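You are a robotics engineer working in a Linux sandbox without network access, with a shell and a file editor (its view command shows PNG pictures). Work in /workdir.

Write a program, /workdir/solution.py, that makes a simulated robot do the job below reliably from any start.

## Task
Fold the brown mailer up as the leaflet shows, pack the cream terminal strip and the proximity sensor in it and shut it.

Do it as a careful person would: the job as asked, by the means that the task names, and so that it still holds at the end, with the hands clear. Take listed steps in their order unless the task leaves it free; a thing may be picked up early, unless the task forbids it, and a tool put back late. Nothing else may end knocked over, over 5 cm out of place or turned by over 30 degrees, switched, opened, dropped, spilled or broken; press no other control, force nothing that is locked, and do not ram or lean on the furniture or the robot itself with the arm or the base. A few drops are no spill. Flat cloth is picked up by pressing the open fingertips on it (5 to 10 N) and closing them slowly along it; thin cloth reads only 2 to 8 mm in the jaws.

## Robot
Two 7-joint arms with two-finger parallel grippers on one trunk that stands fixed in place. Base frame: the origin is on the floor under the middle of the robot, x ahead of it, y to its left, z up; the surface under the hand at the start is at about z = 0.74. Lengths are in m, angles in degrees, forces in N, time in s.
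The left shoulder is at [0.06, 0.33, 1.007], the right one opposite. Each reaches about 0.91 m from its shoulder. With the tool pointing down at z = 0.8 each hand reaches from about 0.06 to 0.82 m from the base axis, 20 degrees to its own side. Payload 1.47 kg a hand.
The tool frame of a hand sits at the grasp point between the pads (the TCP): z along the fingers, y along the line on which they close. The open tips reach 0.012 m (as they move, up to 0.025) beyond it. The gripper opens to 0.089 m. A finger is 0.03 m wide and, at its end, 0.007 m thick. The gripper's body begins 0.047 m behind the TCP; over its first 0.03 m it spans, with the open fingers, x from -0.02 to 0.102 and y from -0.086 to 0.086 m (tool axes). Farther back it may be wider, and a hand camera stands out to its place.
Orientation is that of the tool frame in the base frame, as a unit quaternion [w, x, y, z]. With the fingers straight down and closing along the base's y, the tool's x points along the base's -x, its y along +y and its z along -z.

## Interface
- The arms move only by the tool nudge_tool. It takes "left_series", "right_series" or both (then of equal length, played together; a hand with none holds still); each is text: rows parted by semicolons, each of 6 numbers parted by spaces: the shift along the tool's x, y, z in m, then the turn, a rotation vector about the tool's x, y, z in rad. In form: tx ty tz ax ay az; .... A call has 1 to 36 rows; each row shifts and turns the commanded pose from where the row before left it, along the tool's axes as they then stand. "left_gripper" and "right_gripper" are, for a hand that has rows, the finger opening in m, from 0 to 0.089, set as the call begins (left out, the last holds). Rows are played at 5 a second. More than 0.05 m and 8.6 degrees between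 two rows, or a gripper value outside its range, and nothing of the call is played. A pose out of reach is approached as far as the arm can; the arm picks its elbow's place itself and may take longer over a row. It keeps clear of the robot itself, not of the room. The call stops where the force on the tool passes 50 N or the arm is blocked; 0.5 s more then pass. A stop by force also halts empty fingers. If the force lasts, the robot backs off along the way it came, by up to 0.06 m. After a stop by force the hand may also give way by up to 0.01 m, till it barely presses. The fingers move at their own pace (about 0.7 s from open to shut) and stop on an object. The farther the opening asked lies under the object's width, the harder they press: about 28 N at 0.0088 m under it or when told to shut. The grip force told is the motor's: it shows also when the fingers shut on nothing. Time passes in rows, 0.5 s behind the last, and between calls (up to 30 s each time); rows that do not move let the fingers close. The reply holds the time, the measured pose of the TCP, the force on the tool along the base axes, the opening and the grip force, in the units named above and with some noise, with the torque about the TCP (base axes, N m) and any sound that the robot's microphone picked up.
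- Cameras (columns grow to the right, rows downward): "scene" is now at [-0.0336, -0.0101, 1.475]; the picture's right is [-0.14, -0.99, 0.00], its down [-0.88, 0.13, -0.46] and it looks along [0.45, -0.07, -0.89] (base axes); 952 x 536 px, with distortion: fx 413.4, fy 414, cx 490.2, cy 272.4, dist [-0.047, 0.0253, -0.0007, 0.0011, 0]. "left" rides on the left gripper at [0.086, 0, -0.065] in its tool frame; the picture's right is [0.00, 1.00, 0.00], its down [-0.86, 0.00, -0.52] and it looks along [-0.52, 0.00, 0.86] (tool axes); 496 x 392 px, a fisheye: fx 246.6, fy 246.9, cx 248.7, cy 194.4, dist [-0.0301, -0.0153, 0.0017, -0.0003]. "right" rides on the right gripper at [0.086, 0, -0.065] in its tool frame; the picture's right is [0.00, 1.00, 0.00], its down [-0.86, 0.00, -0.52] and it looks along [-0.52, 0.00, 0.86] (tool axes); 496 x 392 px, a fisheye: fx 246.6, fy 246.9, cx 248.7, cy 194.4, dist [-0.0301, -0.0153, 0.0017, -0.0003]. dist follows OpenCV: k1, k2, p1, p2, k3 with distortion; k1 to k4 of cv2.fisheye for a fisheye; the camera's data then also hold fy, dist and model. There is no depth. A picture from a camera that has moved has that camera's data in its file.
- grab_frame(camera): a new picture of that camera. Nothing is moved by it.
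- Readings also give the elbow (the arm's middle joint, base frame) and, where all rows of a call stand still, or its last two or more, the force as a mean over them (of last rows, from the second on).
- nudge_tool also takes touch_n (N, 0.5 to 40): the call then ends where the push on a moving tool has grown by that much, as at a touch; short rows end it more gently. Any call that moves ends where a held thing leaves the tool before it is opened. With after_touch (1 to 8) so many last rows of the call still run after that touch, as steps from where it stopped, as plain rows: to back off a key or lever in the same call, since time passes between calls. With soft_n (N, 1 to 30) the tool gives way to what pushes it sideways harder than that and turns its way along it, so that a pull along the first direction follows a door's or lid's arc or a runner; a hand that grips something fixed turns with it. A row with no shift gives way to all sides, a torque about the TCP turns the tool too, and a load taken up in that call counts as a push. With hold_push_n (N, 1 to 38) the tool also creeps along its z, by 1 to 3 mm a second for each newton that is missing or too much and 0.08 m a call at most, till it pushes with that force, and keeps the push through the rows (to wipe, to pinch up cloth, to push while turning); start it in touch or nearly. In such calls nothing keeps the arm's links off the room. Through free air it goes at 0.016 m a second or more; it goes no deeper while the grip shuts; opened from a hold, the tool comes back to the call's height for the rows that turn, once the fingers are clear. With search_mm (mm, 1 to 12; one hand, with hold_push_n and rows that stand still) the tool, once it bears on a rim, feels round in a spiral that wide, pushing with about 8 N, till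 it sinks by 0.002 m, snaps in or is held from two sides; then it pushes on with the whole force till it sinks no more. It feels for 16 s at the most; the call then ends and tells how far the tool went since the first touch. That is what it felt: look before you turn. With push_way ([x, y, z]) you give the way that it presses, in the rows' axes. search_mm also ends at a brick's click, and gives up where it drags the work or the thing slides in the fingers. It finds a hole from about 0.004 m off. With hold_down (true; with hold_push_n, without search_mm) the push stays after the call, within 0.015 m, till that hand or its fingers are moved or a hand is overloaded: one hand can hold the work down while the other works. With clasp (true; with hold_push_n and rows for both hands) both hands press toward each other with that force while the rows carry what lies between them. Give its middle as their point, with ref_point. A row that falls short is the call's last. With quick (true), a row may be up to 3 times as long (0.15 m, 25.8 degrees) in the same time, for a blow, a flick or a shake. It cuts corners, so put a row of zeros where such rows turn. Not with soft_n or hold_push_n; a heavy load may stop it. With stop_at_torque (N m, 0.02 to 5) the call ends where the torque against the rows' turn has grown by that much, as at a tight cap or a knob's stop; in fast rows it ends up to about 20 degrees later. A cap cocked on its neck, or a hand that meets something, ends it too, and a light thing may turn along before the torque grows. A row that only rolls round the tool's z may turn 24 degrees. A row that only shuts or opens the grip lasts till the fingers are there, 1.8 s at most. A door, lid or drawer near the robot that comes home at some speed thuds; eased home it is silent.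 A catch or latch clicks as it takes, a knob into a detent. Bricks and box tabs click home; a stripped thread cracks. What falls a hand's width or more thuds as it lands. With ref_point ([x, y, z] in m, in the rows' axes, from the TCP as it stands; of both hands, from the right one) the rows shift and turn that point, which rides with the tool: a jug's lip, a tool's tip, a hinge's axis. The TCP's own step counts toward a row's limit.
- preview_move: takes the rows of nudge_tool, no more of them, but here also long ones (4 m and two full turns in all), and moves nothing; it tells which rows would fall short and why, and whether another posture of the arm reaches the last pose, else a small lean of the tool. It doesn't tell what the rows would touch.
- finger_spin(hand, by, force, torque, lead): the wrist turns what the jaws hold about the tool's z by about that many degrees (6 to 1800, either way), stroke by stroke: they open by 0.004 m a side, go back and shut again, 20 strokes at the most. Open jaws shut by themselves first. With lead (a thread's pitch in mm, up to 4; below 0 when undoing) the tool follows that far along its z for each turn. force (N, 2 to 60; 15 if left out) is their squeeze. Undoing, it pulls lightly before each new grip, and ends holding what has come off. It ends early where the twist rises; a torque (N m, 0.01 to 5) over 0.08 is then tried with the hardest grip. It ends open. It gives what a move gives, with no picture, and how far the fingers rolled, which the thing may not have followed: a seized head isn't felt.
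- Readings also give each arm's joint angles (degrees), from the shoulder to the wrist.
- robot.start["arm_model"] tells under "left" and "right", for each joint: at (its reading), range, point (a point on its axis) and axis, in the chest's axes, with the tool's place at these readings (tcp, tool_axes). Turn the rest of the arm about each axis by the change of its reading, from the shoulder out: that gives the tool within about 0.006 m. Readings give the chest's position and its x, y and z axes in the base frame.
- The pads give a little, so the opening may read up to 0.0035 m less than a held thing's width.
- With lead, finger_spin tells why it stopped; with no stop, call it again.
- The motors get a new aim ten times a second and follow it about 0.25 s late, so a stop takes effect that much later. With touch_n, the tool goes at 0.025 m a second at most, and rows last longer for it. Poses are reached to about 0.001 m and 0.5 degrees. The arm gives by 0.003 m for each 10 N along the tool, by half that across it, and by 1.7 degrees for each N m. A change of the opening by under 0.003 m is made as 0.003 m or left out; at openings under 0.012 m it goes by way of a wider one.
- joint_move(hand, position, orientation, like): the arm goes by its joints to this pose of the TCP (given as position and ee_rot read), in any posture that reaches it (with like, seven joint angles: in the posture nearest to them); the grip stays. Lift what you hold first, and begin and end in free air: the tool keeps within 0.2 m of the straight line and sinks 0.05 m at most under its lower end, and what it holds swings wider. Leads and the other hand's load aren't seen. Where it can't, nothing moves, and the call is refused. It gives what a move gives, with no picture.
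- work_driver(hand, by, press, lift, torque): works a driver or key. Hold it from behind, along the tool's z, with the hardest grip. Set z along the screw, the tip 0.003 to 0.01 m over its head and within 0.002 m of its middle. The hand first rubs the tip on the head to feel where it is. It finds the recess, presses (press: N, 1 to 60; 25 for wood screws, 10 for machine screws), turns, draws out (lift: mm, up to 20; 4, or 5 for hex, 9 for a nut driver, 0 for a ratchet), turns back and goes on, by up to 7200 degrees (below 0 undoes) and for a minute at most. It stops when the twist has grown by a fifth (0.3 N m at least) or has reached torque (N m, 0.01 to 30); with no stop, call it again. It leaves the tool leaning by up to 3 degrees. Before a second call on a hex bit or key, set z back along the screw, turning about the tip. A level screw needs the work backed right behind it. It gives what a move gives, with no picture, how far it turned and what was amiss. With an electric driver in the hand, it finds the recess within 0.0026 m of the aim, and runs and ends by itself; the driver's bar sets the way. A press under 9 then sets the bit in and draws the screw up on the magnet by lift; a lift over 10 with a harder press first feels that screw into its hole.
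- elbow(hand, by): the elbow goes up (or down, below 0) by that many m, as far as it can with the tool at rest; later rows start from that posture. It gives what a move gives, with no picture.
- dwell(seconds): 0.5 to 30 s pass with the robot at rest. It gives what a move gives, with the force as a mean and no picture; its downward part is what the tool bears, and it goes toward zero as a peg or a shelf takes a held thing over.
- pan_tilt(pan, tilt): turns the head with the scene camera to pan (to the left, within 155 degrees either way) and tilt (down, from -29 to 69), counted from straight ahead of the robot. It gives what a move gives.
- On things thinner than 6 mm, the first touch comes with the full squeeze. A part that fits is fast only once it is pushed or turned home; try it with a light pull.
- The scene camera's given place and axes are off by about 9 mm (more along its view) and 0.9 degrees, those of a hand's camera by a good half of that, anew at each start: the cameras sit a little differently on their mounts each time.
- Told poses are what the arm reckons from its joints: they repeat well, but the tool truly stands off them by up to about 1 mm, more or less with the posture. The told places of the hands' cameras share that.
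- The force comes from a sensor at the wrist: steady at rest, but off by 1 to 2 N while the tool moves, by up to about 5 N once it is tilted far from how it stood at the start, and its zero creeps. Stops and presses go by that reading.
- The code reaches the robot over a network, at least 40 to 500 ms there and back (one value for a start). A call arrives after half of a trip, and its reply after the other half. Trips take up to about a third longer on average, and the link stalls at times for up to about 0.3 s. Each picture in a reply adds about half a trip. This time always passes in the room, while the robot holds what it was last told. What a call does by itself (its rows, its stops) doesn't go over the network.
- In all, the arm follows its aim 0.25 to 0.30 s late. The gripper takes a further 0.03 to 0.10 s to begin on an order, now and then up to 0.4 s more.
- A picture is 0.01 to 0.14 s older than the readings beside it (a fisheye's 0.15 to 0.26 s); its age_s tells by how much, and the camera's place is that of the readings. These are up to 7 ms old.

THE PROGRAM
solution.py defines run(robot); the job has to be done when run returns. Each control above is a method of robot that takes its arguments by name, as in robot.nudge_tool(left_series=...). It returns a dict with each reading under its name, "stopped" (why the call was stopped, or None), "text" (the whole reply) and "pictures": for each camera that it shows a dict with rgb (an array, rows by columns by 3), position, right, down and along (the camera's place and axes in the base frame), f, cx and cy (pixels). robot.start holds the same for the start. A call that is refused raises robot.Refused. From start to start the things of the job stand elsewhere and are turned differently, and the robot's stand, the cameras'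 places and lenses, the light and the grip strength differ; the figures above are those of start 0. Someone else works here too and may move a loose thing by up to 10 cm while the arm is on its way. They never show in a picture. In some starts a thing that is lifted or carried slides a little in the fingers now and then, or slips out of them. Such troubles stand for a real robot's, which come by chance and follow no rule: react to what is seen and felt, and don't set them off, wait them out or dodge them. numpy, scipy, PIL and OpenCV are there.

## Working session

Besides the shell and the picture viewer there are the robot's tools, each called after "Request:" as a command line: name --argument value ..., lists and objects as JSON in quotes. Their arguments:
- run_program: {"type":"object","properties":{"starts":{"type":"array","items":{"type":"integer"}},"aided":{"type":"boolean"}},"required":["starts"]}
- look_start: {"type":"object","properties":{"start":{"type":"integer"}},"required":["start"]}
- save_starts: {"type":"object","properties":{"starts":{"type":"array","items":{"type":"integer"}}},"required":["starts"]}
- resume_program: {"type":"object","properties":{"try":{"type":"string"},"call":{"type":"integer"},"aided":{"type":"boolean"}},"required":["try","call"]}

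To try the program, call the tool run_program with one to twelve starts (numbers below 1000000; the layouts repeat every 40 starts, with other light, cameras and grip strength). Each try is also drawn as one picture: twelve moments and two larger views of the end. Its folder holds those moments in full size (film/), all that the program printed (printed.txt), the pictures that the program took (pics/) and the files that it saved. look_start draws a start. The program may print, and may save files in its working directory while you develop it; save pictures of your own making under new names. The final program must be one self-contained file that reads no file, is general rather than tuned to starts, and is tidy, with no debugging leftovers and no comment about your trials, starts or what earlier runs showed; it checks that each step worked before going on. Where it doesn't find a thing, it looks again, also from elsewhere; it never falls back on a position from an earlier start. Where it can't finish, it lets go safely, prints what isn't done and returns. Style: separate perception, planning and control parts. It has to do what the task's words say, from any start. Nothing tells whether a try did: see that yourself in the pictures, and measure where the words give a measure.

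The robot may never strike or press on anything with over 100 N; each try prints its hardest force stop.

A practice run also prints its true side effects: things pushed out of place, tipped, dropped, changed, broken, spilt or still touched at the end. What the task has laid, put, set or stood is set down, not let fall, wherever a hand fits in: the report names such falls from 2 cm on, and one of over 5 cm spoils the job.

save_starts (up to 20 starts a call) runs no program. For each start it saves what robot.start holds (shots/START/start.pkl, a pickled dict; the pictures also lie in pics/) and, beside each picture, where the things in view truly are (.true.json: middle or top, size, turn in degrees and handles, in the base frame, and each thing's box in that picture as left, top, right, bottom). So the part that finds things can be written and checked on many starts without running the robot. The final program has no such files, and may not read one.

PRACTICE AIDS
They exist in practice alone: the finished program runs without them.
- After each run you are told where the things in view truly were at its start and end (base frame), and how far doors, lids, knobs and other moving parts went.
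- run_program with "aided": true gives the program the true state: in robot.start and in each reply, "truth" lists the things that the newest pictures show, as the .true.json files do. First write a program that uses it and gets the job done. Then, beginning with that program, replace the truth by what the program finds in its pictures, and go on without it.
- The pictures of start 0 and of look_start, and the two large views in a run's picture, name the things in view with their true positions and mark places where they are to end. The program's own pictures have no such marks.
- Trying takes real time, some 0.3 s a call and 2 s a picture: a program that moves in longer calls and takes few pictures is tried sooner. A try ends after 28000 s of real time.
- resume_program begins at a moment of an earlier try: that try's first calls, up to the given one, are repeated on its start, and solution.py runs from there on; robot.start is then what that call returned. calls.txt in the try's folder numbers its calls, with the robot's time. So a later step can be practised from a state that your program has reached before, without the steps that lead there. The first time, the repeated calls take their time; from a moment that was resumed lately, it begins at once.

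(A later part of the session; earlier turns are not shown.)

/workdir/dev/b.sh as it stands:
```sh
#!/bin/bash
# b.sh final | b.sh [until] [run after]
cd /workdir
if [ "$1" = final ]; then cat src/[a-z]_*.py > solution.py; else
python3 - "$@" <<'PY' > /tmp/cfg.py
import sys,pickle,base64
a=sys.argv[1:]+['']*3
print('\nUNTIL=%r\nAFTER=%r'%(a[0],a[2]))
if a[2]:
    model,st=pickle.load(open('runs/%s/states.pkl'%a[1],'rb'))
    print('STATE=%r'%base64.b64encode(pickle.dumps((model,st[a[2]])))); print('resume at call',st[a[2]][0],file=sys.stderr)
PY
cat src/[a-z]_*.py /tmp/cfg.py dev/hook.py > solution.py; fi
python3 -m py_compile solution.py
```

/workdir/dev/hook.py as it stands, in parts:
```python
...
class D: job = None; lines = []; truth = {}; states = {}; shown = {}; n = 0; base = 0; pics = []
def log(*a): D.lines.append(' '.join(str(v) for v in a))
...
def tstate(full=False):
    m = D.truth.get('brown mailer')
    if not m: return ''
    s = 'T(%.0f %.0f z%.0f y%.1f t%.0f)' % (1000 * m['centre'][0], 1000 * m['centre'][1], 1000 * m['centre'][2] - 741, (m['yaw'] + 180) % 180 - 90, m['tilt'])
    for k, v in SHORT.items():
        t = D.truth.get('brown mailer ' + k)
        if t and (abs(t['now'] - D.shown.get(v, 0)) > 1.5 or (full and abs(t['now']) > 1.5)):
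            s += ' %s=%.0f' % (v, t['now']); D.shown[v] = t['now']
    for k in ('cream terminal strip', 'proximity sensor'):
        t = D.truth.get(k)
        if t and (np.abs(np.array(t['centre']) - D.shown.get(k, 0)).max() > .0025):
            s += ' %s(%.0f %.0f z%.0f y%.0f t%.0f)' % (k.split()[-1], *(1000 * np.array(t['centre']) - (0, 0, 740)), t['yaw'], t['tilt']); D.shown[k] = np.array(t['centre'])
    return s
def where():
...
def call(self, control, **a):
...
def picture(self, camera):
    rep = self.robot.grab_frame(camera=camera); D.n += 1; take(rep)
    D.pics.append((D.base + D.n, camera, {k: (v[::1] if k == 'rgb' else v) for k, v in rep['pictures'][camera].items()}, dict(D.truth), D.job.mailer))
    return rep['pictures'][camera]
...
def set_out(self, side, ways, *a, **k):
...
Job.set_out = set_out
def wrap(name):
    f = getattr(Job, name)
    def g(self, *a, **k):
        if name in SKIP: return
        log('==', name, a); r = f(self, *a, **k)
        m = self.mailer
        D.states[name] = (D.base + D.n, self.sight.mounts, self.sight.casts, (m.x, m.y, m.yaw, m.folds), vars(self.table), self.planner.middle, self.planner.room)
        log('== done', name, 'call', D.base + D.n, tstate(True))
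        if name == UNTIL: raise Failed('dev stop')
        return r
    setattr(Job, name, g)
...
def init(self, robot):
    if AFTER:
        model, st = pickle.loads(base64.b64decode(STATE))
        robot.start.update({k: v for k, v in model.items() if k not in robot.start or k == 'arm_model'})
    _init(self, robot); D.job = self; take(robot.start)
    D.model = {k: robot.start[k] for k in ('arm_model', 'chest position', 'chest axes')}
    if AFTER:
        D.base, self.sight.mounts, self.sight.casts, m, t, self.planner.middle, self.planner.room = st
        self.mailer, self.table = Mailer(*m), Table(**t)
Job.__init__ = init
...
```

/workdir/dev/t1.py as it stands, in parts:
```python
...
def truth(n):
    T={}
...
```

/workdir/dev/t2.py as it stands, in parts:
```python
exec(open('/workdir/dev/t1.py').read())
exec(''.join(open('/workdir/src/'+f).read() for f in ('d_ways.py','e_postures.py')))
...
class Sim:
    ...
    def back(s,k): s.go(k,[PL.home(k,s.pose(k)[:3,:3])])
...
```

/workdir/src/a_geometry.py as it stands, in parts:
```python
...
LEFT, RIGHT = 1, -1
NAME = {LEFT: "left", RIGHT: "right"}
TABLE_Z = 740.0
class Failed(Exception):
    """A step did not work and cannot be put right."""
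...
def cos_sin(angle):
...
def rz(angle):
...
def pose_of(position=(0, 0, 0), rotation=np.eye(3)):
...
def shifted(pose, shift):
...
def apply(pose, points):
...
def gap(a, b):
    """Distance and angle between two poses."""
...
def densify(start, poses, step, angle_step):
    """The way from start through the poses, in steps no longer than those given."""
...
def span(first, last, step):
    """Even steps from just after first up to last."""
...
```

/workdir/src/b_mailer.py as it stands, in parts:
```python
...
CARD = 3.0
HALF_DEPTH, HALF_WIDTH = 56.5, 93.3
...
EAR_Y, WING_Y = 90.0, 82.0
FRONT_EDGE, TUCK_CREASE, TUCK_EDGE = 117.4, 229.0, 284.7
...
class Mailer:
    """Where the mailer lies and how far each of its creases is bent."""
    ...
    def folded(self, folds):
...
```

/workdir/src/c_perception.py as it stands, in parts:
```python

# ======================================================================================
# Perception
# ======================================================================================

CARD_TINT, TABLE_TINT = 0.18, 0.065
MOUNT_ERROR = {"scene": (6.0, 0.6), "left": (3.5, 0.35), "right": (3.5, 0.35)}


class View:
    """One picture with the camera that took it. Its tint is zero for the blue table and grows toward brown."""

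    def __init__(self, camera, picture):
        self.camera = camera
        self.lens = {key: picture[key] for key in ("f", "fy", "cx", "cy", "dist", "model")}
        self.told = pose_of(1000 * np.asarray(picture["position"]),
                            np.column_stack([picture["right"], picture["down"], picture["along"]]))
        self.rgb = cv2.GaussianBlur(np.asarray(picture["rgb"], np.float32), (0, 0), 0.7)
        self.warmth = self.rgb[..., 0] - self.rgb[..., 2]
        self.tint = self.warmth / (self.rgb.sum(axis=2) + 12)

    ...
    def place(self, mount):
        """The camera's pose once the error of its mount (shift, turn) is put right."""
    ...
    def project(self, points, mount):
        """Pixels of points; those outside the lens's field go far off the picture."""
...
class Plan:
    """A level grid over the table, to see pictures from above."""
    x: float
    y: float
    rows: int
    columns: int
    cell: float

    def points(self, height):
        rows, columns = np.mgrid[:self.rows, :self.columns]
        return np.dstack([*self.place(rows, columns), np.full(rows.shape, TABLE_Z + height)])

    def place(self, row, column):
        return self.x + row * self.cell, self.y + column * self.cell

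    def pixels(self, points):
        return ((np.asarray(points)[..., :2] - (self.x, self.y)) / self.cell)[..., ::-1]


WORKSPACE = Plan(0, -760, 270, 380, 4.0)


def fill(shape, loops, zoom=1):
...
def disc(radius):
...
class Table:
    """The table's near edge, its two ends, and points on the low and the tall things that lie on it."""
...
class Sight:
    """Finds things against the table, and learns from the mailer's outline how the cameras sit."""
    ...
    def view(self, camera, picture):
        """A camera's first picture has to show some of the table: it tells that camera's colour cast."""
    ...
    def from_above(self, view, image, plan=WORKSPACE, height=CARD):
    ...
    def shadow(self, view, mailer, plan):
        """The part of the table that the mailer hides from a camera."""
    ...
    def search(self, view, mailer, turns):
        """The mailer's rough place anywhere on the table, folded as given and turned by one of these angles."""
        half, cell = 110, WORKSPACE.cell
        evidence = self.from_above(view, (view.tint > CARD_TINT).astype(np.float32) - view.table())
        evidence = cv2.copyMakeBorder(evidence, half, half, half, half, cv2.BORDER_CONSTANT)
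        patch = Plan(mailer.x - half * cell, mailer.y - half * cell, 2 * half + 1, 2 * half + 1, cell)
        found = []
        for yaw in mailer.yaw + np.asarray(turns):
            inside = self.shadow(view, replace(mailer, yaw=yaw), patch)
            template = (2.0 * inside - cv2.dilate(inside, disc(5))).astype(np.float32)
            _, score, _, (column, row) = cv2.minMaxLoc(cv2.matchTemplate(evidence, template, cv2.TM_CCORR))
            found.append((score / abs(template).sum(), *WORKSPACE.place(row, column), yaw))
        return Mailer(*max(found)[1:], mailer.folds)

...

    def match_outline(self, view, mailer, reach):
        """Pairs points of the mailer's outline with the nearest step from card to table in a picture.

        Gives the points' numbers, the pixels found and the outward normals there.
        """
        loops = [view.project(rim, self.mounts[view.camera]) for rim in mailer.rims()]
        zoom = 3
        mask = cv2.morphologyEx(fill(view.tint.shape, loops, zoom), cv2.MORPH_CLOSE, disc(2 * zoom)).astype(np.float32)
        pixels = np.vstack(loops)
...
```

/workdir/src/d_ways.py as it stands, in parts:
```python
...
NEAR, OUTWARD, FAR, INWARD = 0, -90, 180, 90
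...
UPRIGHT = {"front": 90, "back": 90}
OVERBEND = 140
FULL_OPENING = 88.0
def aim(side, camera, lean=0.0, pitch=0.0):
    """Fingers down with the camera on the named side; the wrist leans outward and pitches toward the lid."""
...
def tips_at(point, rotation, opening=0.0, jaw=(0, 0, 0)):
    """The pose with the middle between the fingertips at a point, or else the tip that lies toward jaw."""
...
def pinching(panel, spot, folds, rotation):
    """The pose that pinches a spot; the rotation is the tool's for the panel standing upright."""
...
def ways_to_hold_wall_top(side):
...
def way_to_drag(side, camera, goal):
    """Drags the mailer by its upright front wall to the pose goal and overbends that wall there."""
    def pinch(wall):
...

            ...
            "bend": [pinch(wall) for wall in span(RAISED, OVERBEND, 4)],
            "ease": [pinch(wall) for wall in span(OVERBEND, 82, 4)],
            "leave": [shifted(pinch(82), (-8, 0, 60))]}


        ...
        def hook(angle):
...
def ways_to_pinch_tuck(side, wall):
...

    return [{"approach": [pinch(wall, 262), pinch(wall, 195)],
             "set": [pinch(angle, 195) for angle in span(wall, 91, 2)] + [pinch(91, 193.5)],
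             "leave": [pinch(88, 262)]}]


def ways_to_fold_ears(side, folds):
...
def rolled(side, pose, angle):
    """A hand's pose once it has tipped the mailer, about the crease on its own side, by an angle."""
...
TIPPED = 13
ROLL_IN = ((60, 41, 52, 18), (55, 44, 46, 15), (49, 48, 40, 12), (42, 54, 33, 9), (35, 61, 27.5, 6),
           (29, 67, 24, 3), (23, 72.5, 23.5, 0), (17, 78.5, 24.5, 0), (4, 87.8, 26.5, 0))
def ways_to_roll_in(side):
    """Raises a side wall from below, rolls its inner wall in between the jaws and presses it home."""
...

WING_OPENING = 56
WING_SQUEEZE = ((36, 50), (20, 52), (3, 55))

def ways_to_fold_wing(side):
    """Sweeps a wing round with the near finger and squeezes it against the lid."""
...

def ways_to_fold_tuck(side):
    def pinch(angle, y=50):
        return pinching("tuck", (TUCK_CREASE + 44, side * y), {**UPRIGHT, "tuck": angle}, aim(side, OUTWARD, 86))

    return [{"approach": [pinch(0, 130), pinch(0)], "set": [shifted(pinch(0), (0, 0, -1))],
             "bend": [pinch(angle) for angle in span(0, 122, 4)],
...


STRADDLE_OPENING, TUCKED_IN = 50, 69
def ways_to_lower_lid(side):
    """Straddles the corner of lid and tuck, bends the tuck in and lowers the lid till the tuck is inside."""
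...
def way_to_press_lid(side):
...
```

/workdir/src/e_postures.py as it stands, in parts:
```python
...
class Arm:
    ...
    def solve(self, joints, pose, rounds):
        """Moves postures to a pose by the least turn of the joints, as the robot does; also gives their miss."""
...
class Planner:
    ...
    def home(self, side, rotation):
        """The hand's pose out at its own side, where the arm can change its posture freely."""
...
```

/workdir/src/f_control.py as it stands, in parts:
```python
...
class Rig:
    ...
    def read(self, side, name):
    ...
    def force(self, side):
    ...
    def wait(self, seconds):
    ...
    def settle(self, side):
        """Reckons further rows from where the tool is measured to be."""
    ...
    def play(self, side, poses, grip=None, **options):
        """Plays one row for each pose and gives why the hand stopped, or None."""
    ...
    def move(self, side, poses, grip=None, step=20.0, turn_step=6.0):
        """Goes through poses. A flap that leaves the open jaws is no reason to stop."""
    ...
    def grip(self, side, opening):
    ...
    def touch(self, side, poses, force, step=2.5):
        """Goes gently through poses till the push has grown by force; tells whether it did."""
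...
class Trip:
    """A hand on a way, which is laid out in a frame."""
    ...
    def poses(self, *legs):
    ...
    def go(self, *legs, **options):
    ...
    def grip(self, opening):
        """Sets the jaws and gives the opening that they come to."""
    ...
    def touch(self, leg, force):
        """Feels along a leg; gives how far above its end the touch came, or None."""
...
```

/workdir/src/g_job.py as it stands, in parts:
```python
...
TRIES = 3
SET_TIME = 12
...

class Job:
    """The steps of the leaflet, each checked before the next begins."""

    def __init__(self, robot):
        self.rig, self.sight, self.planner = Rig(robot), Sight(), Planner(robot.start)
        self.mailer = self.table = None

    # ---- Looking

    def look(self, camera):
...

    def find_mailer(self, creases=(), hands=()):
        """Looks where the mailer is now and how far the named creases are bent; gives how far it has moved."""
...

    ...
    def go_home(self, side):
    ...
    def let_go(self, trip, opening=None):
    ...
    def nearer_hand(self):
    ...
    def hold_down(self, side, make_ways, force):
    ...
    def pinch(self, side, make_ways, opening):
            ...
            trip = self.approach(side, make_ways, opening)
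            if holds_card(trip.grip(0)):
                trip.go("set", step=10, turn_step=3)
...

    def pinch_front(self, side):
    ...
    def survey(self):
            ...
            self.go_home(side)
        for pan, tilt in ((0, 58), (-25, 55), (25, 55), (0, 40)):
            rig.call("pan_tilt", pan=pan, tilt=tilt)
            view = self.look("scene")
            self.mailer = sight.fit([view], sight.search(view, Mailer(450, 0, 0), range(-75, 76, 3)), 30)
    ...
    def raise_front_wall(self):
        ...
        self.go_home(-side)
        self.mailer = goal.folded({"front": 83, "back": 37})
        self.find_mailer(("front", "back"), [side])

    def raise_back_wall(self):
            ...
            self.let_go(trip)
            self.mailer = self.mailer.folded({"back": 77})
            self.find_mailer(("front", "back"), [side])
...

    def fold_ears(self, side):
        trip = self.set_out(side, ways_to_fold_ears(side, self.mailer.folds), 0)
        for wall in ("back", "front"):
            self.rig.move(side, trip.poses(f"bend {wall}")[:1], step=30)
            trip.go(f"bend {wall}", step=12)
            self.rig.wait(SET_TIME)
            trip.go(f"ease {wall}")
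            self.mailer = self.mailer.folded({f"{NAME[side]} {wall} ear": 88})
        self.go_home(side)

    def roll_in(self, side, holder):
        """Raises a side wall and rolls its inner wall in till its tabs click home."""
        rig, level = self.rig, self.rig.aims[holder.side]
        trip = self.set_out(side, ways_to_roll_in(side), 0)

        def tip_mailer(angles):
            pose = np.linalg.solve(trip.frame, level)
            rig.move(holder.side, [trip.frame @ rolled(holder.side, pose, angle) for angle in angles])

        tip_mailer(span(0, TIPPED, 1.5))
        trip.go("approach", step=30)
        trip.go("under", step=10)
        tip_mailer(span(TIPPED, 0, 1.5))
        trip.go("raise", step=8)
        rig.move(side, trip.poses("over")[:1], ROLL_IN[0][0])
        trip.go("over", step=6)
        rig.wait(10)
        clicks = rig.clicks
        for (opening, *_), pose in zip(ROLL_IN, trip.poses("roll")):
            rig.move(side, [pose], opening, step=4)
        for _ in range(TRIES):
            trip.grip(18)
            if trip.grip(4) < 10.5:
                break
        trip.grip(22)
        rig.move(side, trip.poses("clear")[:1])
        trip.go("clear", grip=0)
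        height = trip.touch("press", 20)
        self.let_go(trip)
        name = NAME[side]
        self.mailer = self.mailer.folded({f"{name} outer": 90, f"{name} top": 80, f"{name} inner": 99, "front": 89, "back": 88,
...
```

```bash
cd /workdir; cat > /tmp/p1.py <<'E'
exec(open('/workdir/dev/t1.py').read())
import collections
names=collections.Counter()
tiles=[]
for n in range(40):
    T=truth(n); names.update(k for k in T if not k.startswith('brown'))
    st=pickle.load(open(f'/workdir/shots/{n}/start.pkl','rb'))
    S=Sight(); v=S.view('scene',st['pictures']['scene'])
    row=[]
    for k in ('cream terminal strip','proximity sensor'):
        if k in T:
            c=1000*np.array(T[k]['centre'])
            P=Plan(c[0]-90,c[1]-90,120,120,1.5)
            im=S.from_above(v,np.asarray(st['pictures']['scene']['rgb']),P,10)[::-1,::-1]
        else: im=np.zeros((120,120,3),np.uint8)
        row.append(im)
    t=np.hstack(row).copy(); cv2.putText(t,str(n),(2,12),0,.45,(255,255,0)); tiles.append(t)
    print(n,[ (np.round(1000*np.array(T[k]['centre'])).astype(int).tolist(),T[k]['yaw'],T[k]['size'],T[k]['tilt']) for k in ('cream terminal strip','proximity sensor') if k in T]) if n<8 else None
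print(names)
im=np.vstack([np.hstack(tiles[i:i+5]) for i in range(0,40,5)])
cv2.imwrite('/workdir/v/a.png',(255*(im[...,::-1]/255)**.7).astype(np.uint8))
E
python3 /tmp/p1.py
```

```text
0 [([364, 309, 748], 150.0, [0.088, 0.03, 0.016], 0), ([378, -310, 752], -98.0, [0.071, 0.028, 0.024], 0)]
1 [([342, 205, 748], 163.0, [0.088, 0.03, 0.016], 0), ([346, -423, 752], -68.0, [0.071, 0.028, 0.024], 0)]
2 [([376, 298, 748], 144.0, [0.088, 0.03, 0.016], 0), ([341, -375, 752], -83.0, [0.071, 0.028, 0.024], 0)]
3 [([368, 289, 748], 46.0, [0.088, 0.03, 0.016], 0), ([386, -414, 752], -66.0, [0.071, 0.028, 0.024], 0)]
4 [([608, 336, 748], -148.0, [0.088, 0.03, 0.016], 0), ([620, -351, 752], -97.0, [0.071, 0.028, 0.024], 0)]
5 [([373, 235, 748], 81.0, [0.088, 0.03, 0.016], 0), ([350, -441, 752], -86.0, [0.071, 0.028, 0.024], 0)]
6 [([385, 306, 748], -76.0, [0.088, 0.03, 0.016], 0), ([378, -373, 752], -107.0, [0.071, 0.028, 0.024], 0)]
7 [([403, 159, 748], -169.0, [0.088, 0.03, 0.016], 0), ([395, -490, 752], -80.0, [0.071, 0.028, 0.024], 0)]
Counter({'cream terminal strip': 40, 'proximity sensor': 40, 'yellow cloth': 9, 'mailer leaflet': 1, 'grey t-shirt': 1})
```

View /workdir/v/a.png

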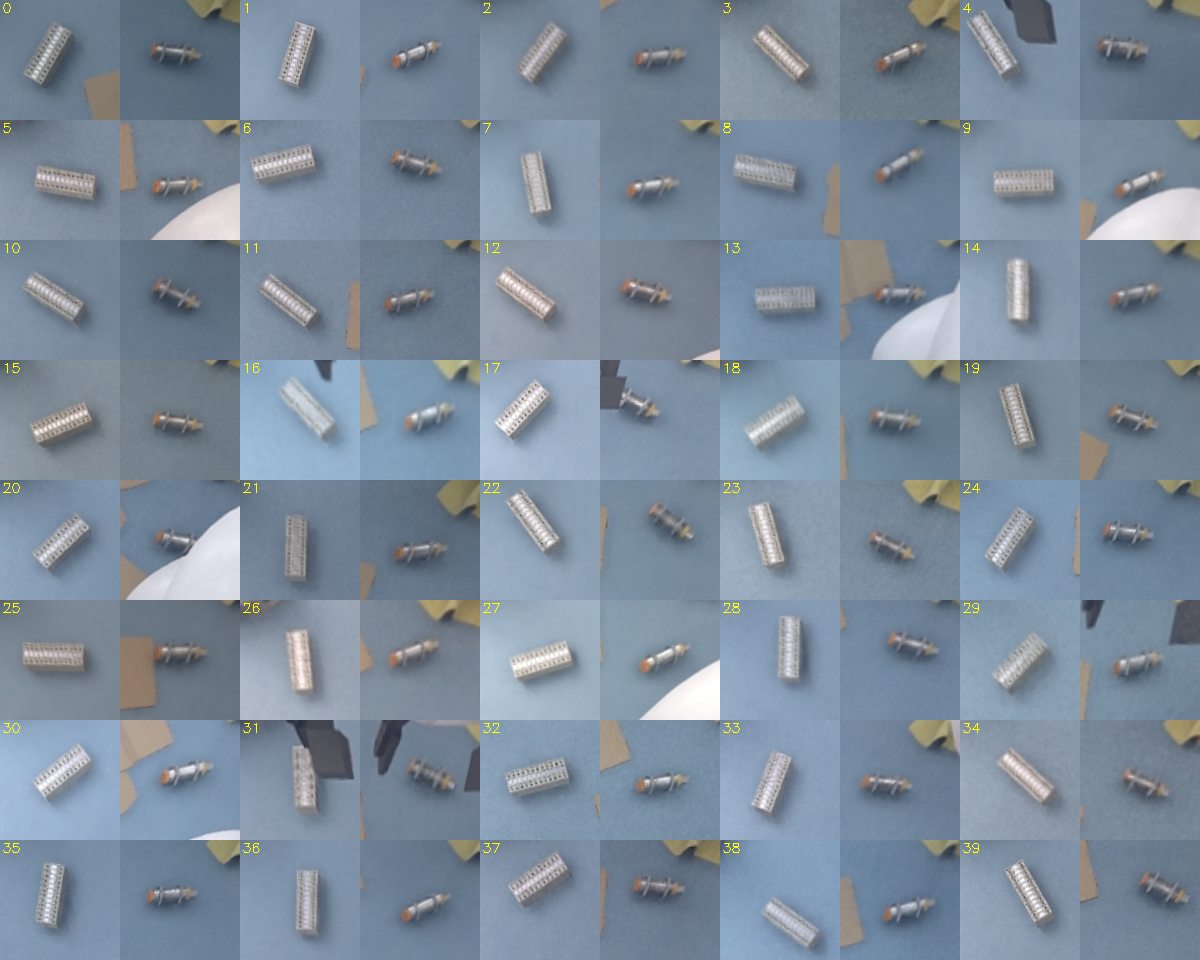

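```bash
cd /workdir; cat > /tmp/p2.py <<'E'
exec(open('/workdir/dev/t1.py').read())
tiles=[]
for n in range(40):
    T=truth(n)
    st=pickle.load(open(f'/workdir/shots/{n}/start.pkl','rb'))
    for cam,k in (('left','cream terminal strip'),('right','proximity sensor')):
        S=Sight(); v=S.view(cam,st['pictures'][cam])
        c=1000*np.array(T[k]['centre'])
        d=c-v.told[:3,3]
        px=v.project(c[None],S.mounts[cam])[0]
        if not(30<px[0]<466 and 30<px[1]<300) or np.linalg.norm(d)>390: continue
        P=Plan(c[0]-70,c[1]-70,200,200,.7)
        im=S.from_above(v,np.asarray(st['pictures'][cam]['rgb']),P,c[2]-740)[::-1,::-1].copy()
        cv2.putText(im,'%d d%.0f'%(n,np.linalg.norm(d)),(2,12),0,.45,(255,255,0)); tiles.append(im)
print(len(tiles))
while len(tiles)%6: tiles.append(tiles[0]*0)
im=np.vstack([np.hstack(tiles[i:i+6]) for i in range(0,len(tiles),6)])
cv2.imwrite('/workdir/v/a.png',(255*(im[...,::-1]/255)**.7).astype(np.uint8))
E
python3 /tmp/p2.py
```

```text
30
```

View /workdir/v/a.png

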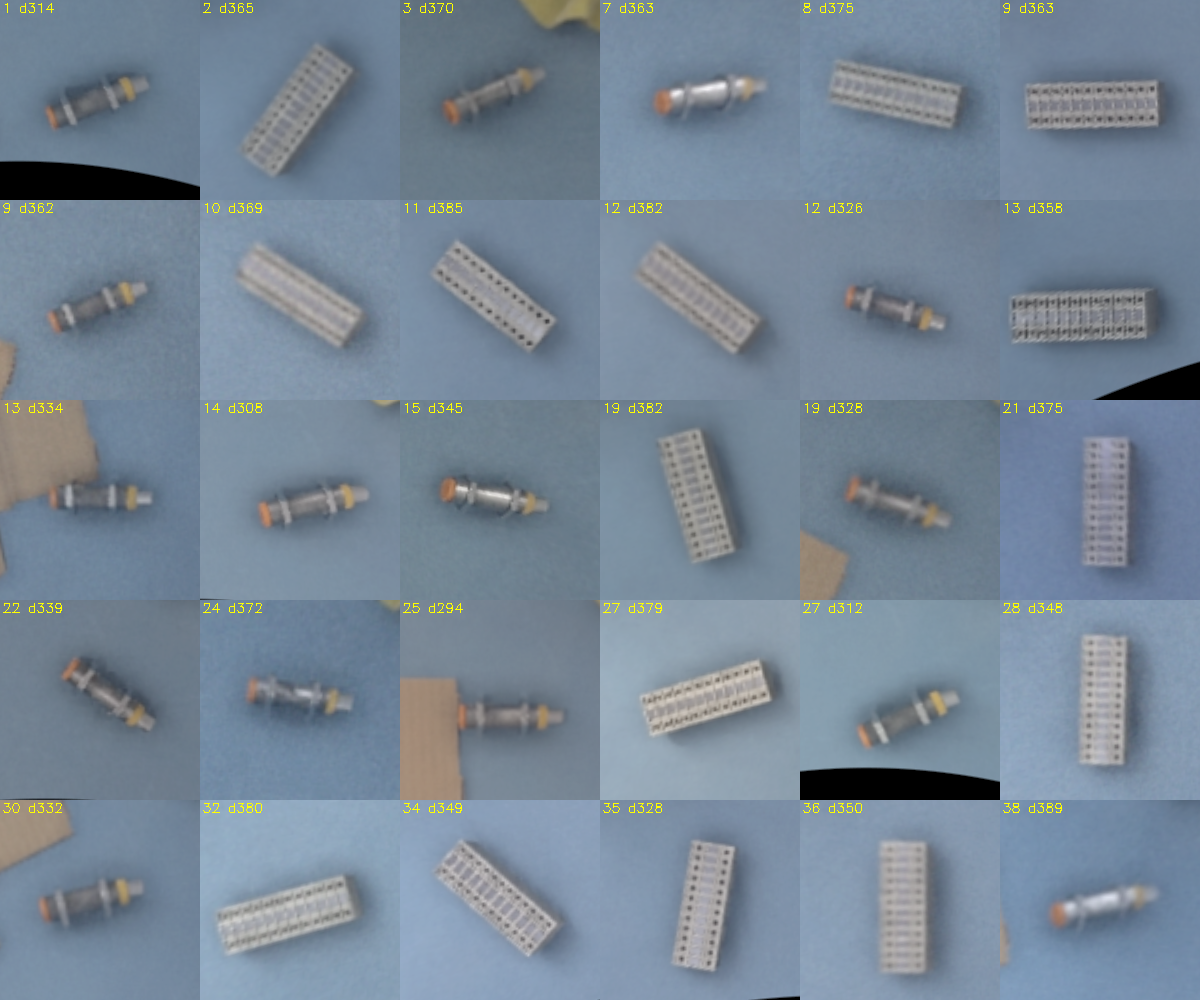

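```bash
cd /workdir; python3 - <<'E'
import re
s=open('src/b_mailer.py').read()
s+='''

# ======================================================================================
# The parts
# ======================================================================================

@dataclass(frozen=True)
class Part:
    """A part to be packed. Its looks are stretches along it, each with a width and a tint."""
    name: str
    length: float
    width: float
    height: float
    looks: tuple


STRIP = Part("terminal strip", 88, 30, 16, ((-44, 44, 32, 0.11),))
SENSOR = Part("proximity sensor", 71, 28, 24, ((-35, -28, 18, 0.4), (-28, 19, 20, 0.08), (19, 26, 15, 0.3), (26, 36, 12, 0.08)))
'''
open('src/b_mailer.py','w').write(s)
s=open('src/c_perception.py').read()
s=s.replace('''    def match_outline(self''','''    def find_part(self, view, part, plan):
        """The pose of the middle of what looks most like a part within a plan, and how well it matches."""
        tint = self.from_above(view, np.minimum(view.tint, 0.45), plan, part.height / 2)
        half = int(round((part.length / 2 + 14) / plan.cell))
        x, y = np.mgrid[-half:half + 1, -half:half + 1] * plan.cell

        def match(yaw):
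            c, s = cos_sin(yaw)
            along, across = c * x + s * y, abs(c * y - s * x)
            template = sum(shade * ((first <= along) & (along < last) & (across < width / 2)) for first, last, width, shade in part.looks)
            template = cv2.GaussianBlur(template.astype(np.float32), (0, 0), 1.5 / plan.cell)
            near = ((abs(along) < part.length / 2 + 12) & (across < part.width / 2 + 12)).astype(np.float32)
            template = (template - template[near > 0].mean()) * near
            sums, squares, products = (cv2.filter2D(image, -1, kernel) for image, kernel in ((tint, near), (tint ** 2, near), (tint, template)))
            scores = 2 * products / (squares - sums ** 2 / near.sum() + (template ** 2).sum())
            _, score, _, (column, row) = cv2.minMaxLoc(scores)
            return score, *plan.place(row, column), yaw

        rough = max(match(yaw) for yaw in range(0, 360, 10))[3]
        score, x, y, yaw = max(match(yaw) for yaw in rough + np.arange(-7.5, 8, 1.5))
        return pose_of((x, y, TABLE_Z + part.height / 2), rz(yaw)), score

    def match_outline(self''')
open('src/c_perception.py','w').write(s)
E
cat > /tmp/p3.py <<'E'
exec(open('/workdir/dev/t1.py').read())
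PARTS={'cream terminal strip':STRIP,'proximity sensor':SENSOR}
for n in range(40):
    T=truth(n)
    st=pickle.load(open(f'/workdir/shots/{n}/start.pkl','rb'))
    out=''
    for cam,k in (('left','cream terminal strip'),('right','proximity sensor')):
        c=1000*np.array(T[k]['centre']); part=PARTS[k]
        S=Sight(); v=S.view('scene',st['pictures']['scene'])
        t=time.process_time()
        p,sc=S.find_part(v,part,Plan(150,-700,240,560,2.5))
        t=time.process_time()-t
        yaw=np.degrees(np.arctan2(p[1,0],p[0,0]))
        out+=' | %.2f %4.0f %4.0f %4.0f'%(sc,*(p[:2,3]-c[:2]),(yaw-T[k]['yaw']+90)%180-90)
        v=S.view(cam,st['pictures'][cam]); px=v.project(c[None],S.mounts[cam])[0]
        if 30<px[0]<466 and 30<px[1]<300:
            p,sc=S.find_part(v,part,Plan(c[0]-100,c[1]-100,200,200,1)); yaw=np.degrees(np.arctan2(p[1,0],p[0,0]))
            out+='  H %.2f %4.0f %4.0f %4.0f'%(sc,*(p[:2,3]-c[:2]),(yaw-T[k]['yaw']+90)%180-90)
        else: out+=' '*23
    print('%2d'%n,out,'%.1f'%t)
E
python3 /tmp/p3.py
```

```text
 0  | 0.92    8   18   -0  H 0.98   -6   -3    0 | 0.87   10    8   -0                        1.0
 1  | 0.93    8    5   -0  H 0.97    7   -3   -0 | 0.84    9    6   -1  H 0.90   -1    3   -1 1.0
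 2  | 0.93   12   -3    0  H 0.92   -7    1   -1 | 0.84    4    0    2                        1.0
 3  | 0.94   10   -4    1  H 0.95    0    0   -1 | 0.83    4   -1    2  H 0.92    5    4    0 1.0
 4  | 0.89   27   42    1  H 0.92    4    4    1 | 0.80   18   26   -3  H 0.92   -9    1    0 1.0
 5  | 0.91   -3   -8   -1  H 0.95    3   -2   -1 | 0.85  -10    4    2  H 0.74    3    2   -4 1.0
 6  | 0.86   25   24   -1  H 0.94    0    0   -1 | 0.87   22    6   -0  H 0.91   -3    4   -0 1.0
 7  | 0.95   -6    6    0  H 0.96    3   -1    0 | 0.83  -10   12    1  H 0.87    4   -6   -0 1.0
 8  | 0.87   10   22   -1  H 0.97    4    2    0 | 0.80   20    1   -0  H 0.91    0   -2    1 1.0
 9  | 0.91   -4   -6   -2  H 0.94   -4    3   -0 | 0.82   -6    0   -1  H 0.91   -7   10   -0 1.0
10  | 0.93    5   10    0  H 0.97    2   -1    0 | 0.88    6    5   -1  H 0.91    3   -5   -1 1.0
11  | 0.95   -2   16    0  H 0.98    2    4    0 | 0.87    0   18    1  H 0.93   -1    4    0 1.0
12  | 0.93    8   22    0  H 0.96    1    1    0 | 0.86   10   21   -1  H 0.90   -5   12    0 1.0
13  | 0.93    0   -8   -0  H 0.90  -11   12   -0 | 0.51   10    0   -0  H 0.61    1  -54   -0 1.0
14  | 0.93   13    1    1  H 0.94   -1    8    0 | 0.82    8    6   -2  H 0.87   -3   -8    0 1.0
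15  | 0.91   -4   -3   -2  H 0.97   -4   -6    0 | 0.91   -6    4   -1  H 0.90    2    4   -1 1.0
16  | 0.91   18  -11   -2  H 0.92    3   -4   -1 | 0.82    6  -14    2  H 0.51  -22   -9  -40 1.0
17  | 0.93   16   27    0  H 0.94   11    6    0 | 0.68   28   40   -2  H 0.91    1    3    1 1.0
18  | 0.88   -4    6   -1  H 0.92    5    5   -1 | 0.84   -1    6   -1  H 0.89    3    1   -1 1.0
19  | 0.93    6    4    0  H 0.96    3    1   -2 | 0.90    1   10   -1  H 0.91   -3    2    0 1.0
20  | 0.94   -3   -2    2  H 0.92   -2   11    2 | 0.60   -3   -1   -1  H 0.92   -2   -2   -1 1.0
21  | 0.92  -12    4   -0  H 0.96   -2   -6   -0 | 0.81  -18   -1    3  H 0.93   -9    2    0 1.0
22  | 0.90   30   10    0  H 0.95   -8    1    0 | 0.85   24  -18   -1  H 0.93    2   -6    0 1.0
23  | 0.92    6   18   -1  H 0.97    2    1   -1 | 0.87  -12   11   -2  H 0.91    9   -1    2 1.0
24  | 0.89    3   16    0  H 0.90    0    5   -0 | 0.89    9   18   -2  H 0.90    3    1    1 1.1
25  | 0.86    6    8    0  H 0.94   -2    8   -1 | 0.68   10   -2   -0  H 0.59  -13  -62   -0 1.1
26  | 0.93   -2   -2    0  H 0.95    2    4    0 | 0.83    9   10    1  H 0.91   -4    4   -0 1.1
27  | 0.92   -2   -1    2  H 0.98    1   -5    0 | 0.82    3   -5    1  H 0.90  -16    2    2 1.1
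28  | 0.93   18  -14    1  H 0.96   -1   -3   -0 | 0.86   21  -18   -1  H 0.90    0    3    2 1.1
29  | 0.88   -4   -2   -2  H 0.91    2   -3    0 | 0.82   -5    2   -1  H 0.90   -3   -5   -1 1.1
30  | 0.89   14   -4   -1  H 0.84    8   12   -1 | 0.80    8   -8    0  H 0.91   -1   15   -1 1.0
31  | 0.86    0   -8    1  H 0.89    7    4    1 | 0.82    8  -12    0  H 0.83   10   -1    0 1.0
32  | 0.89    4    4    0  H 0.93  -10    8   -1 | 0.84   -6   -4    1                        1.0
33  | 0.94   -4   12    1  H 0.94    5    7    1 | 0.87   -6   19    6  H 0.90    4   -4    0 1.0
34  | 0.94    4  -10   -2  H 0.96    1    1   -0 | 0.85   -6  -10   -3  H 0.91    4    3    0 1.0
35  | 0.92    9   14    0  H 0.97   -5   -3   -1 | 0.87    6   11   -4  H 0.88    1    2    1 1.0
36  | 0.93   -4  -11    1  H 0.94   -5   -4   -0 | 0.83  -10   -8    0  H 0.86    4    1    1 1.0
37  | 0.88   32    0   -0  H 0.93    6    6   -0 | 0.87   17    3   -1  H 0.85   -6   -4    1 1.1
38  | 0.96  -34  -17    2  H 0.97    3    3   -0 | 0.83  -16  -12    2  H 0.90   -3   -2    0 1.0
39  | 0.93   12  -13    0  H 0.95   -1    9    0 | 0.84   16  -37    0  H 0.89    2   -9    0 1.0
```

```bash
cd /workdir; python3 - <<'E'
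s=open('src/b_mailer.py').read()
s=s.replace('''    """A part to be packed. Its looks are stretches along it, each with a width and a tint."""
    name: str
    length: float
    width: float
    height: float
    looks: tuple


STRIP = Part("terminal strip", 88, 30, 16, ((-44, 44, 32, 0.11),))
SENSOR = Part("proximity sensor", 71, 28, 24, ((-35, -28, 18, 0.4), (-28, 19, 20, 0.08), (19, 26, 15, 0.3), (26, 36, 12, 0.08)))
''','''    """A part to be packed: its size, where along it to grip, its side of the mailer, and how it looks.

    The looks are stretches along the part, each with its two ends, its width and its tint.
    """
    name: str
    length: float
    width: float
    height: float
    grip_at: float
    side: int
    looks: tuple


PARTS = (Part("terminal strip", 88, 30, 16, 0, LEFT, ((-44, 44, 32, 0.11),)),
         Part("proximity sensor", 71, 28, 24, -6, RIGHT, ((-35, -28, 18, 0.4), (-28, 19, 20, 0.08), (19, 26, 15, 0.3), (26, 36, 12, 0.08))))
''')
open('src/b_mailer.py','w').write(s)

s=open('src/c_perception.py').read()
a=s.index('    def find_part'); b=s.index('    def match_outline')
s=s[:a]+'''    def match_part(self, tint, part, plan, ground):
        """Where a part best fits the tints on a plan, lying on ground of a given tint: the score, x, y and the yaw."""
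        half = int(round((part.length / 2 + 14) / plan.cell))
        x, y = np.mgrid[-half:half + 1, -half:half + 1] * plan.cell

        def match(yaw):
            c, s = cos_sin(yaw)
            along, across = c * x + s * y, abs(c * y - s * x)
            template = sum((shade - ground) * ((first <= along) & (along < last) & (across < width / 2))
                           for first, last, width, shade in part.looks)
            template = cv2.GaussianBlur(template.astype(np.float32), (0, 0), 1.5 / plan.cell)
            near = ((abs(along) < part.length / 2 + 12) & (across < part.width / 2 + 12)).astype(np.float32)
            template = (template - template[near > 0].mean()) * near
            sums, squares, products = (cv2.filter2D(image, -1, kernel) for image, kernel in ((tint, near), (tint ** 2, near), (tint, template)))
            _, score, _, (column, row) = cv2.minMaxLoc(2 * products / (squares - sums ** 2 / near.sum() + (template ** 2).sum()))
            return score, *plan.place(row, column), yaw

        rough = max(match(yaw) for yaw in range(0, 360, 10))[3]
        return max(match(yaw) for yaw in rough + np.arange(-7.5, 8, 1.5))

    def part_on_table(self, view, part, mailer, plan):
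        """The pose of a part's foot on the table, or None."""
        tint = self.from_above(view, np.minimum(view.tint, 0.45), plan, part.height / 2)
        tint[cv2.dilate(self.shadow(view, mailer, plan), disc(int(10 / plan.cell))) > 0] = 0
        score, x, y, yaw = self.match_part(tint, part, plan, 0)
        return pose_of((x, y, TABLE_Z), rz(yaw)) if score > PART_SCORE else None

    def part_in_mailer(self, view, part, mailer):
        """The pose of a part's foot on the mailer's floor, or None."""
        plan = Plan.around((mailer.x, mailer.y), 110, 1.0)
        tint = self.from_above(view, np.minimum(view.tint, 0.45), plan, CARD + part.height / 2)
        x, y, _ = np.moveaxis(abs(apply(np.linalg.inv(mailer.frame), plan.points(0))), -1, 0)
        floor = (x < HALF_DEPTH) & (y < WING_Y)
        ground = np.percentile(tint[floor], 65)
        score, x, y, yaw = self.match_part(np.where(floor, tint, ground).astype(np.float32), part, plan, ground)
        return pose_of((x, y, TABLE_Z + CARD), rz(yaw)) if score > PART_SCORE else None

'''+s[b:]
s=s.replace('''CARD_TINT, TABLE_TINT = 0.18, 0.065
''','''CARD_TINT, TABLE_TINT = 0.18, 0.065
PART_SCORE = 0.68
''')
s=s.replace('''    cell: float

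    def points''','''    cell: float

    @classmethod
    def around(cls, point, reach, cell):
        count = 2 * int(reach / cell) + 1
        return cls(point[0] - count // 2 * cell, point[1] - count // 2 * cell, count, count, cell)

    def points''')
s=s.replace('''        patch = Plan(mailer.x - half * cell, mailer.y - half * cell, 2 * half + 1, 2 * half + 1, cell)
''','''        patch = Plan.around((mailer.x, mailer.y), half * cell, cell)
''')
s=s.replace('''WORKSPACE = Plan(0, -760, 270, 380, 4.0)
''','''WORKSPACE = Plan(0, -760, 270, 380, 4.0)
WITHIN_REACH = Plan(150, -700, 260, 560, 2.5)
''')
open('src/c_perception.py','w').write(s)

s=open('src/d_ways.py').read()
s=s.replace('OVERBEND = 140','OVERBEND = 144')
s=s.replace('span(OVERBEND, 82, 4)','span(OVERBEND, 87, 4)').replace('shifted(pinch(82), (-8, 0, 60))','shifted(pinch(87), (-4, 0, 60))')
s=s.replace('''[pinch(angle, 195) for angle in span(wall, 91, 2)] + [pinch(91, 193.5)]''','''[pinch(angle, 195) for angle in span(wall, 92, 2)] + [pinch(92, 193)]''')
s=s.replace('''WING_OPENING = 56
''','''PICK_OPENING = 58


def ways_to_pack(side, part, foot):
    """Takes a part that lies at the pose foot, by either end foremost, and lays it on its side of the floor."""
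    def way(end):
        grasp = tips_at((0, 0, 5.5), aim(side, NEAR, pitch=-12), part.width)
        take = foot @ pose_of((part.grip_at, 0, 0), rz(90 - 90 * end)) @ grasp
        lay = shifted(grasp, (4 + end * part.grip_at, part.side * 23, CARD))
        beside = shifted(lay, (-15, side * max(230, min(side * foot[1, 3], 300)) - lay[1, 3], 84))
        return {"hover": [shifted(take, (0, 0, 115))], "take": [shifted(take, (0, 0, 30)), take],
                "lift": [shifted(take, (0, 0, 87))], "carry": [beside, shifted(lay, (-6, 0, 84))],
                "lower": [shifted(lay, (-3, 0, 45)), shifted(lay, (0, 0, 14))], "touch": [shifted(lay, (0, 0, -5))],
                "leave": [shifted(lay, (-3, 0, 40)), shifted(lay, (-15, 0, 110))],
                "inspect": [tips_at((-25, side * 10, 130), aim(side, NEAR, pitch=-12))]}

    def camera_clear(way):
        x, y, _ = apply(way["take"][-1], (95, 0, -70))
        return abs(x - HALF_DEPTH) > 50 or abs(y) > 175

    ways = [way(1), way(-1)]
    return [way for way in ways if camera_clear(way)] or ways


WING_OPENING = 56
''')
s=s.replace('''def ways_to_fold_tuck(side):
    def pinch(angle, y=50):
        return pinching("tuck", (TUCK_CREASE + 44, side * y), {**UPRIGHT, "tuck": angle}, aim(side, OUTWARD, 86))

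    return [{"approach": [pinch(0, 130), pinch(0)], "set": [shifted(pinch(0), (0, 0, -1))],''','''def ways_to_fold_tuck(side, folds):
    def pinch(angle, y=50, lying=UPRIGHT):
        return pinching("tuck", (TUCK_CREASE + 44, side * y), {**lying, "tuck": angle}, aim(side, OUTWARD, 86))

    return [{"approach": [pinch(0, 130, folds), pinch(0, 50, folds)], "set": [shifted(pinch(0), (0, 0, -1))],''')
open('src/d_ways.py','w').write(s)

s=open('src/g_job.py').read()
a=s.index('    def fold_ears'); 
s=s[:a]+'''    def fold_ears(self, side):
        """Overbends the two ears on one side; each has to be felt pushing back."""
        rig, holder = self.rig, self.pinch_front(-side)
        for wall in ("back", "front"):
            for _ in range(TRIES):
                way = self.mailer.folds
                trip = self.set_out(side, ways_to_fold_ears(side, way), 0) if wall == "back" else trip
                rig.move(side, trip.poses(f"bend {wall}")[:1], step=30)
                trip.go(f"bend {wall}", step=12)
                rig.wait(SET_TIME)
                pushing_back = rig.force(side)
                trip.go(f"ease {wall}")
                rig.wait(0.5)
                break
            self.mailer = self.mailer.folded({f"{NAME[side]} {wall} ear": 85})
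        self.go_home(side)
        return holder

    def roll_in(self, side, holder):
        """Raises a side wall and rolls its inner wall in till its tabs click home."""
        rig, level = self.rig, self.rig.aims[holder.side]
        trip = self.set_out(side, ways_to_roll_in(side), 0)

        def tip_mailer(angles):
            pose = np.linalg.solve(trip.frame, level)
            rig.move(holder.side, [trip.frame @ rolled(holder.side, pose, angle) for angle in angles])

        tip_mailer(span(0, TIPPED, 1.5))
        trip.go("approach", step=30)
        trip.go("under", step=10)
        tip_mailer(span(TIPPED, 0, 1.5))
        trip.go("raise", step=8)
        rig.move(side, trip.poses("over")[:1], ROLL_IN[0][0])
        trip.go("over", step=6)
        rig.wait(10)
        clicks = rig.clicks
        for (opening, *_), pose in zip(ROLL_IN, trip.poses("roll")):
            rig.move(side, [pose], opening, step=4)
        for _ in range(TRIES):
            trip.grip(18)
            if trip.grip(4) < 10.5:
                break
        trip.grip(22)
        rig.move(side, trip.poses("clear")[:1])
        trip.go("clear", grip=0)
        height = trip.touch("press", 20)
        self.let_go(trip)
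        name = NAME[side]
        self.mailer = self.mailer.folded({f"{name} outer": 90, f"{name} top": 80, f"{name} inner": 99, "front": 89, "back": 88,
                                          f"{name} front ear": 90, f"{name} back ear": 90})
        if rig.clicks == clicks:
            raise Failed(f"the {name} side wall does not click home")

    def fold_sides(self):
        near = self.nearer_hand()
        self.let_go(self.fold_ears(-near), 36)
        self.mailer = self.mailer.folded({"front": 85})
        self.find_mailer(("front", "back"))
        former = self.fold_ears(near)
        self.find_mailer(("back",))
        holder = self.pinch(near, lambda: ways_to_pinch_tuck(near, self.mailer.folds["back"]), 70)
        self.let_go(former, 36)
        self.mailer = self.mailer.folded({"front": 85, "back": 91})
        self.find_mailer(("front",))
        self.roll_in(-near, holder)
        self.let_go(holder, 50)
        self.find_mailer()
        holder = self.pinch_front(-near)
        self.roll_in(near, holder)
        self.let_go(holder, 36)
        self.find_mailer()

    def find_part(self, part):
        """Looks for a part on the table, turning the head if need be."""
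        for pan, tilt in (self.gaze, (35, 55), (-35, 55), (0, 69), (0, 40)):
            self.turn_head(pan, tilt)
            foot = self.sight.part_on_table(self.look("scene"), part, self.mailer, WITHIN_REACH)
            if foot is not None:
                break
        self.turn_head(*self.gaze)
        return foot

    def pick_up(self, part, foot):
        """Takes a part off the table; gives the trip that it is on, or None if it was not got."""
        rig = self.rig
        side = LEFT if foot[1, 3] > self.mailer.y else RIGHT
        trip = self.set_out(side, ways_to_pack(side, part, np.linalg.solve(self.mailer.frame, foot)), PICK_OPENING)
        for _ in range(TRIES):
            trip.go("hover", step=30)
            seen = self.sight.part_on_table(self.look(NAME[side]), part, self.mailer, Plan.around(foot[:, 3], 170, 1.0))
            if seen is None:
                break
            moved, foot = gap(foot, seen)[0], seen
            trip.way = min(ways_to_pack(side, part, np.linalg.solve(trip.frame, foot)),
                           key=lambda way: gap(trip.frame @ way["hover"][0], rig.aims[side])[1])
            if moved < 25:
                rig.move(side, trip.poses("take")[:1])
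                if not rig.touch(side, trip.poses("take")[1:], 8, step=5) and holds(part, trip.grip(part.width - 12)):
                    return trip
                trip.grip(PICK_OPENING)
        rig.move(side, [shifted(rig.aims[side], (0, 0, 40))])
        self.go_home(side)
        return None

    def lay_in(self, part, trip):
        """Carries a part into the mailer and sets it down there, unless it is lost on the way."""
        rig, side = self.rig, trip.side
        for leg in ("lift", "carry", "lower"):
            if leg != "lower":
                self.find_mailer()
                trip.frame = self.mailer.frame if leg == "carry" else trip.frame
            if rig.play(side, densify(rig.aims[side], trip.poses(leg), 14, 6)) or not holds(part, rig.opening(side)):
                rig.move(side, [shifted(rig.aims[side], (0, 0, max(0, TABLE_Z + 130 - rig.aims[side][2, 3])))])
                return
        trip.touch("touch", 3)
        trip.grip(rig.opening(side) + 9)
        trip.go("leave", step=12)

    def pack(self):
        for part in PARTS:
            for _ in range(TRIES + 2):
                self.find_mailer()
                foot = self.find_part(part)
                if foot is None:
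                    raise Failed(f"the {part.name} is not found")
                trip = self.pick_up(part, foot)
                if trip:
                    self.lay_in(part, trip)
                    trip.go("inspect", grip=FULL_OPENING)
                    self.find_mailer()
                    packed = self.sight.part_in_mailer(self.look(NAME[trip.side]), part, self.mailer)
                    self.go_home(trip.side)
                    if packed is not None:
                        break
            else:
                raise Failed(f"the {part.name} does not get into the mailer")

    def fold_wing(self, side):
        """Folds a wing against the lid and keeps it squeezed there."""
        rig = self.rig
        trip = self.set_out(side, ways_to_fold_wing(side), WING_OPENING)
        rig.move(side, trip.poses("bend")[:1], step=30)
        trip.go("bend", step=12)
        for (opening, _), pose in zip(WING_SQUEEZE, trip.poses("squeeze")):
            rig.move(side, [pose], opening, step=5)
        self.mailer = self.mailer.folded({f"{NAME[side]} wing": 170})
        if not 2 * CARD - 1 < rig.opening(side) < 4 * CARD:
            raise Failed(f"the {NAME[side]} wing is not between the fingers")
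        return trip

    def leave_wing(self, trip):
        self.let_go(trip, 24)
        self.mailer = self.mailer.folded({f"{NAME[trip.side]} wing": 103})

    def fold_flaps(self):
        """Folds the wings and the tuck; one hand always keeps the mailer in its place."""
        near = self.nearer_hand()
        self.find_mailer(("lid",))
        tuck = self.pinch(near, lambda: ways_to_fold_tuck(near, self.mailer.folds), 44)
        self.mailer = self.mailer.folded({**UPRIGHT, "lid": 0})
        self.find_mailer()
        first = self.fold_wing(-near)
        tuck.go("bend")
        self.rig.wait(SET_TIME)
        tuck.go("ease")
        self.let_go(tuck, 30)
        self.mailer = self.mailer.folded({"tuck": 70})
        second = self.fold_wing(near)
        self.leave_wing(first)
        self.holder = self.hold_down(-near, lambda: ways_to_hold_wall_top(-near), 12)
        self.leave_wing(second)

    def shut(self):
        rig, holder = self.rig, self.holder
        side = -holder.side
        self.find_mailer(("lid", "tuck"))
        trip = self.set_out(side, ways_to_lower_lid(side), STRADDLE_OPENING)
        trip.go("approach")
        trip.go("bend", step=8)
        trip.go("lower", step=8)
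        presser = Trip(rig, -side, way_to_press_lid(-side), trip.frame)
        rig.settle(-side)
        rig.move(-side, [shifted(rig.aims[-side], (0, 0, 15))])
        presser.go("approach")
        presser.touch("touch", 2)
        trip.go("free", grip=STRADDLE_OPENING + 12)
        self.let_go(trip)
        blocked = presser.touch("press", 15)
        rig.wait(SET_TIME)
        self.let_go(presser)
        self.mailer = self.mailer.folded({"lid": 90, "tuck": 90, "left wing": 90, "right wing": 90})
        self.find_mailer(("lid",), [-side])

    def give_up(self):
        pass


def run(robot):
    job = Job(robot)
    steps = [("find the blank", job.survey), ("fold the front wall up", job.raise_front_wall),
             ("fold the back wall up", job.raise_back_wall), ("fold the ears and the side walls in", job.fold_sides),
             ("pack the parts", job.pack), ("fold the wings and the tuck", job.fold_flaps), ("shut the lid", job.shut)]
    for number, (_, step) in enumerate(steps):
        try:
            step()
        except Failed as failure:
            job.give_up()
            print(f"Stopped: {failure}. Not done: {'; '.join(what for what, _ in steps[number:])}.")
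            return
    print("The mailer is folded, packed and shut.")
'''
s=s.replace('''class Job:''','''def holds(part, opening):
    return part.width - 13 < opening < part.width + 4 and opening > part.width - 11.3


class Job:''')
s=s.replace('''        self.mailer = self.table = None
''','''        self.mailer = self.table = self.gaze = self.head = None
''')
s=s.replace('''    def find_mailer(self''','''    def turn_head(self, pan, tilt):
        if self.head != (pan, tilt):
            self.rig.call("pan_tilt", pan=pan, tilt=tilt)
            self.head = pan, tilt

    def find_mailer(self''',1)
s=s.replace('''        for pan, tilt in ((0, 58), (-25, 55), (25, 55), (0, 40)):
            rig.call("pan_tilt", pan=pan, tilt=tilt)
''','''        for self.gaze in ((0, 58), (-25, 55), (25, 55), (0, 40)):
            self.turn_head(*self.gaze)
''')
s=s.replace('goal.folded({"front": 83, "back": 37})','goal.folded({"front": 85, "back": 37})').replace('folded({"back": 77})','folded({"back": 80})')
s=s.replace('''    return part.width - 13 < opening < part.width + 4 and opening > part.width - 11.3''','''    return part.width - 12 < opening < part.width + 4''').replace('trip.grip(part.width - 12)','trip.grip(0)')
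open('src/g_job.py','w').write(s)

s=open('dev/hook.py').read()
s=s.replace("self.mailer, self.table = Mailer(*m), Table(**t)","self.mailer, self.table = Mailer(*m), Table(**t); self.gaze = self.head = (0, 58)")
s=s.replace('''def wrap(name):''','''_mp = Sight.match_part
def mp(self, tint, part, plan, ground):
    r = _mp(self, tint, part, plan, ground); T = [t for k, t in D.truth.items() if k.endswith(part.name)]
    err = ' err(%.1f %.1f %.1f)' % (r[1] - 1000 * T[0]['centre'][0], r[2] - 1000 * T[0]['centre'][1], (r[3] - T[0]['yaw'] + 90) % 180 - 90) if T else ''
    log('       PART', part.name, 'score %.2f at %.0f %.0f %.0f' % r, err, 'ground %.2f' % ground, 'local', apply(np.linalg.inv(D.job.mailer.frame), (r[1], r[2], 740))[:2])
    return r
Sight.match_part = mp
def wrap(name):''')
open('dev/hook.py','w').write(s)
E
dev/b.sh
```

```text
(no output)
```

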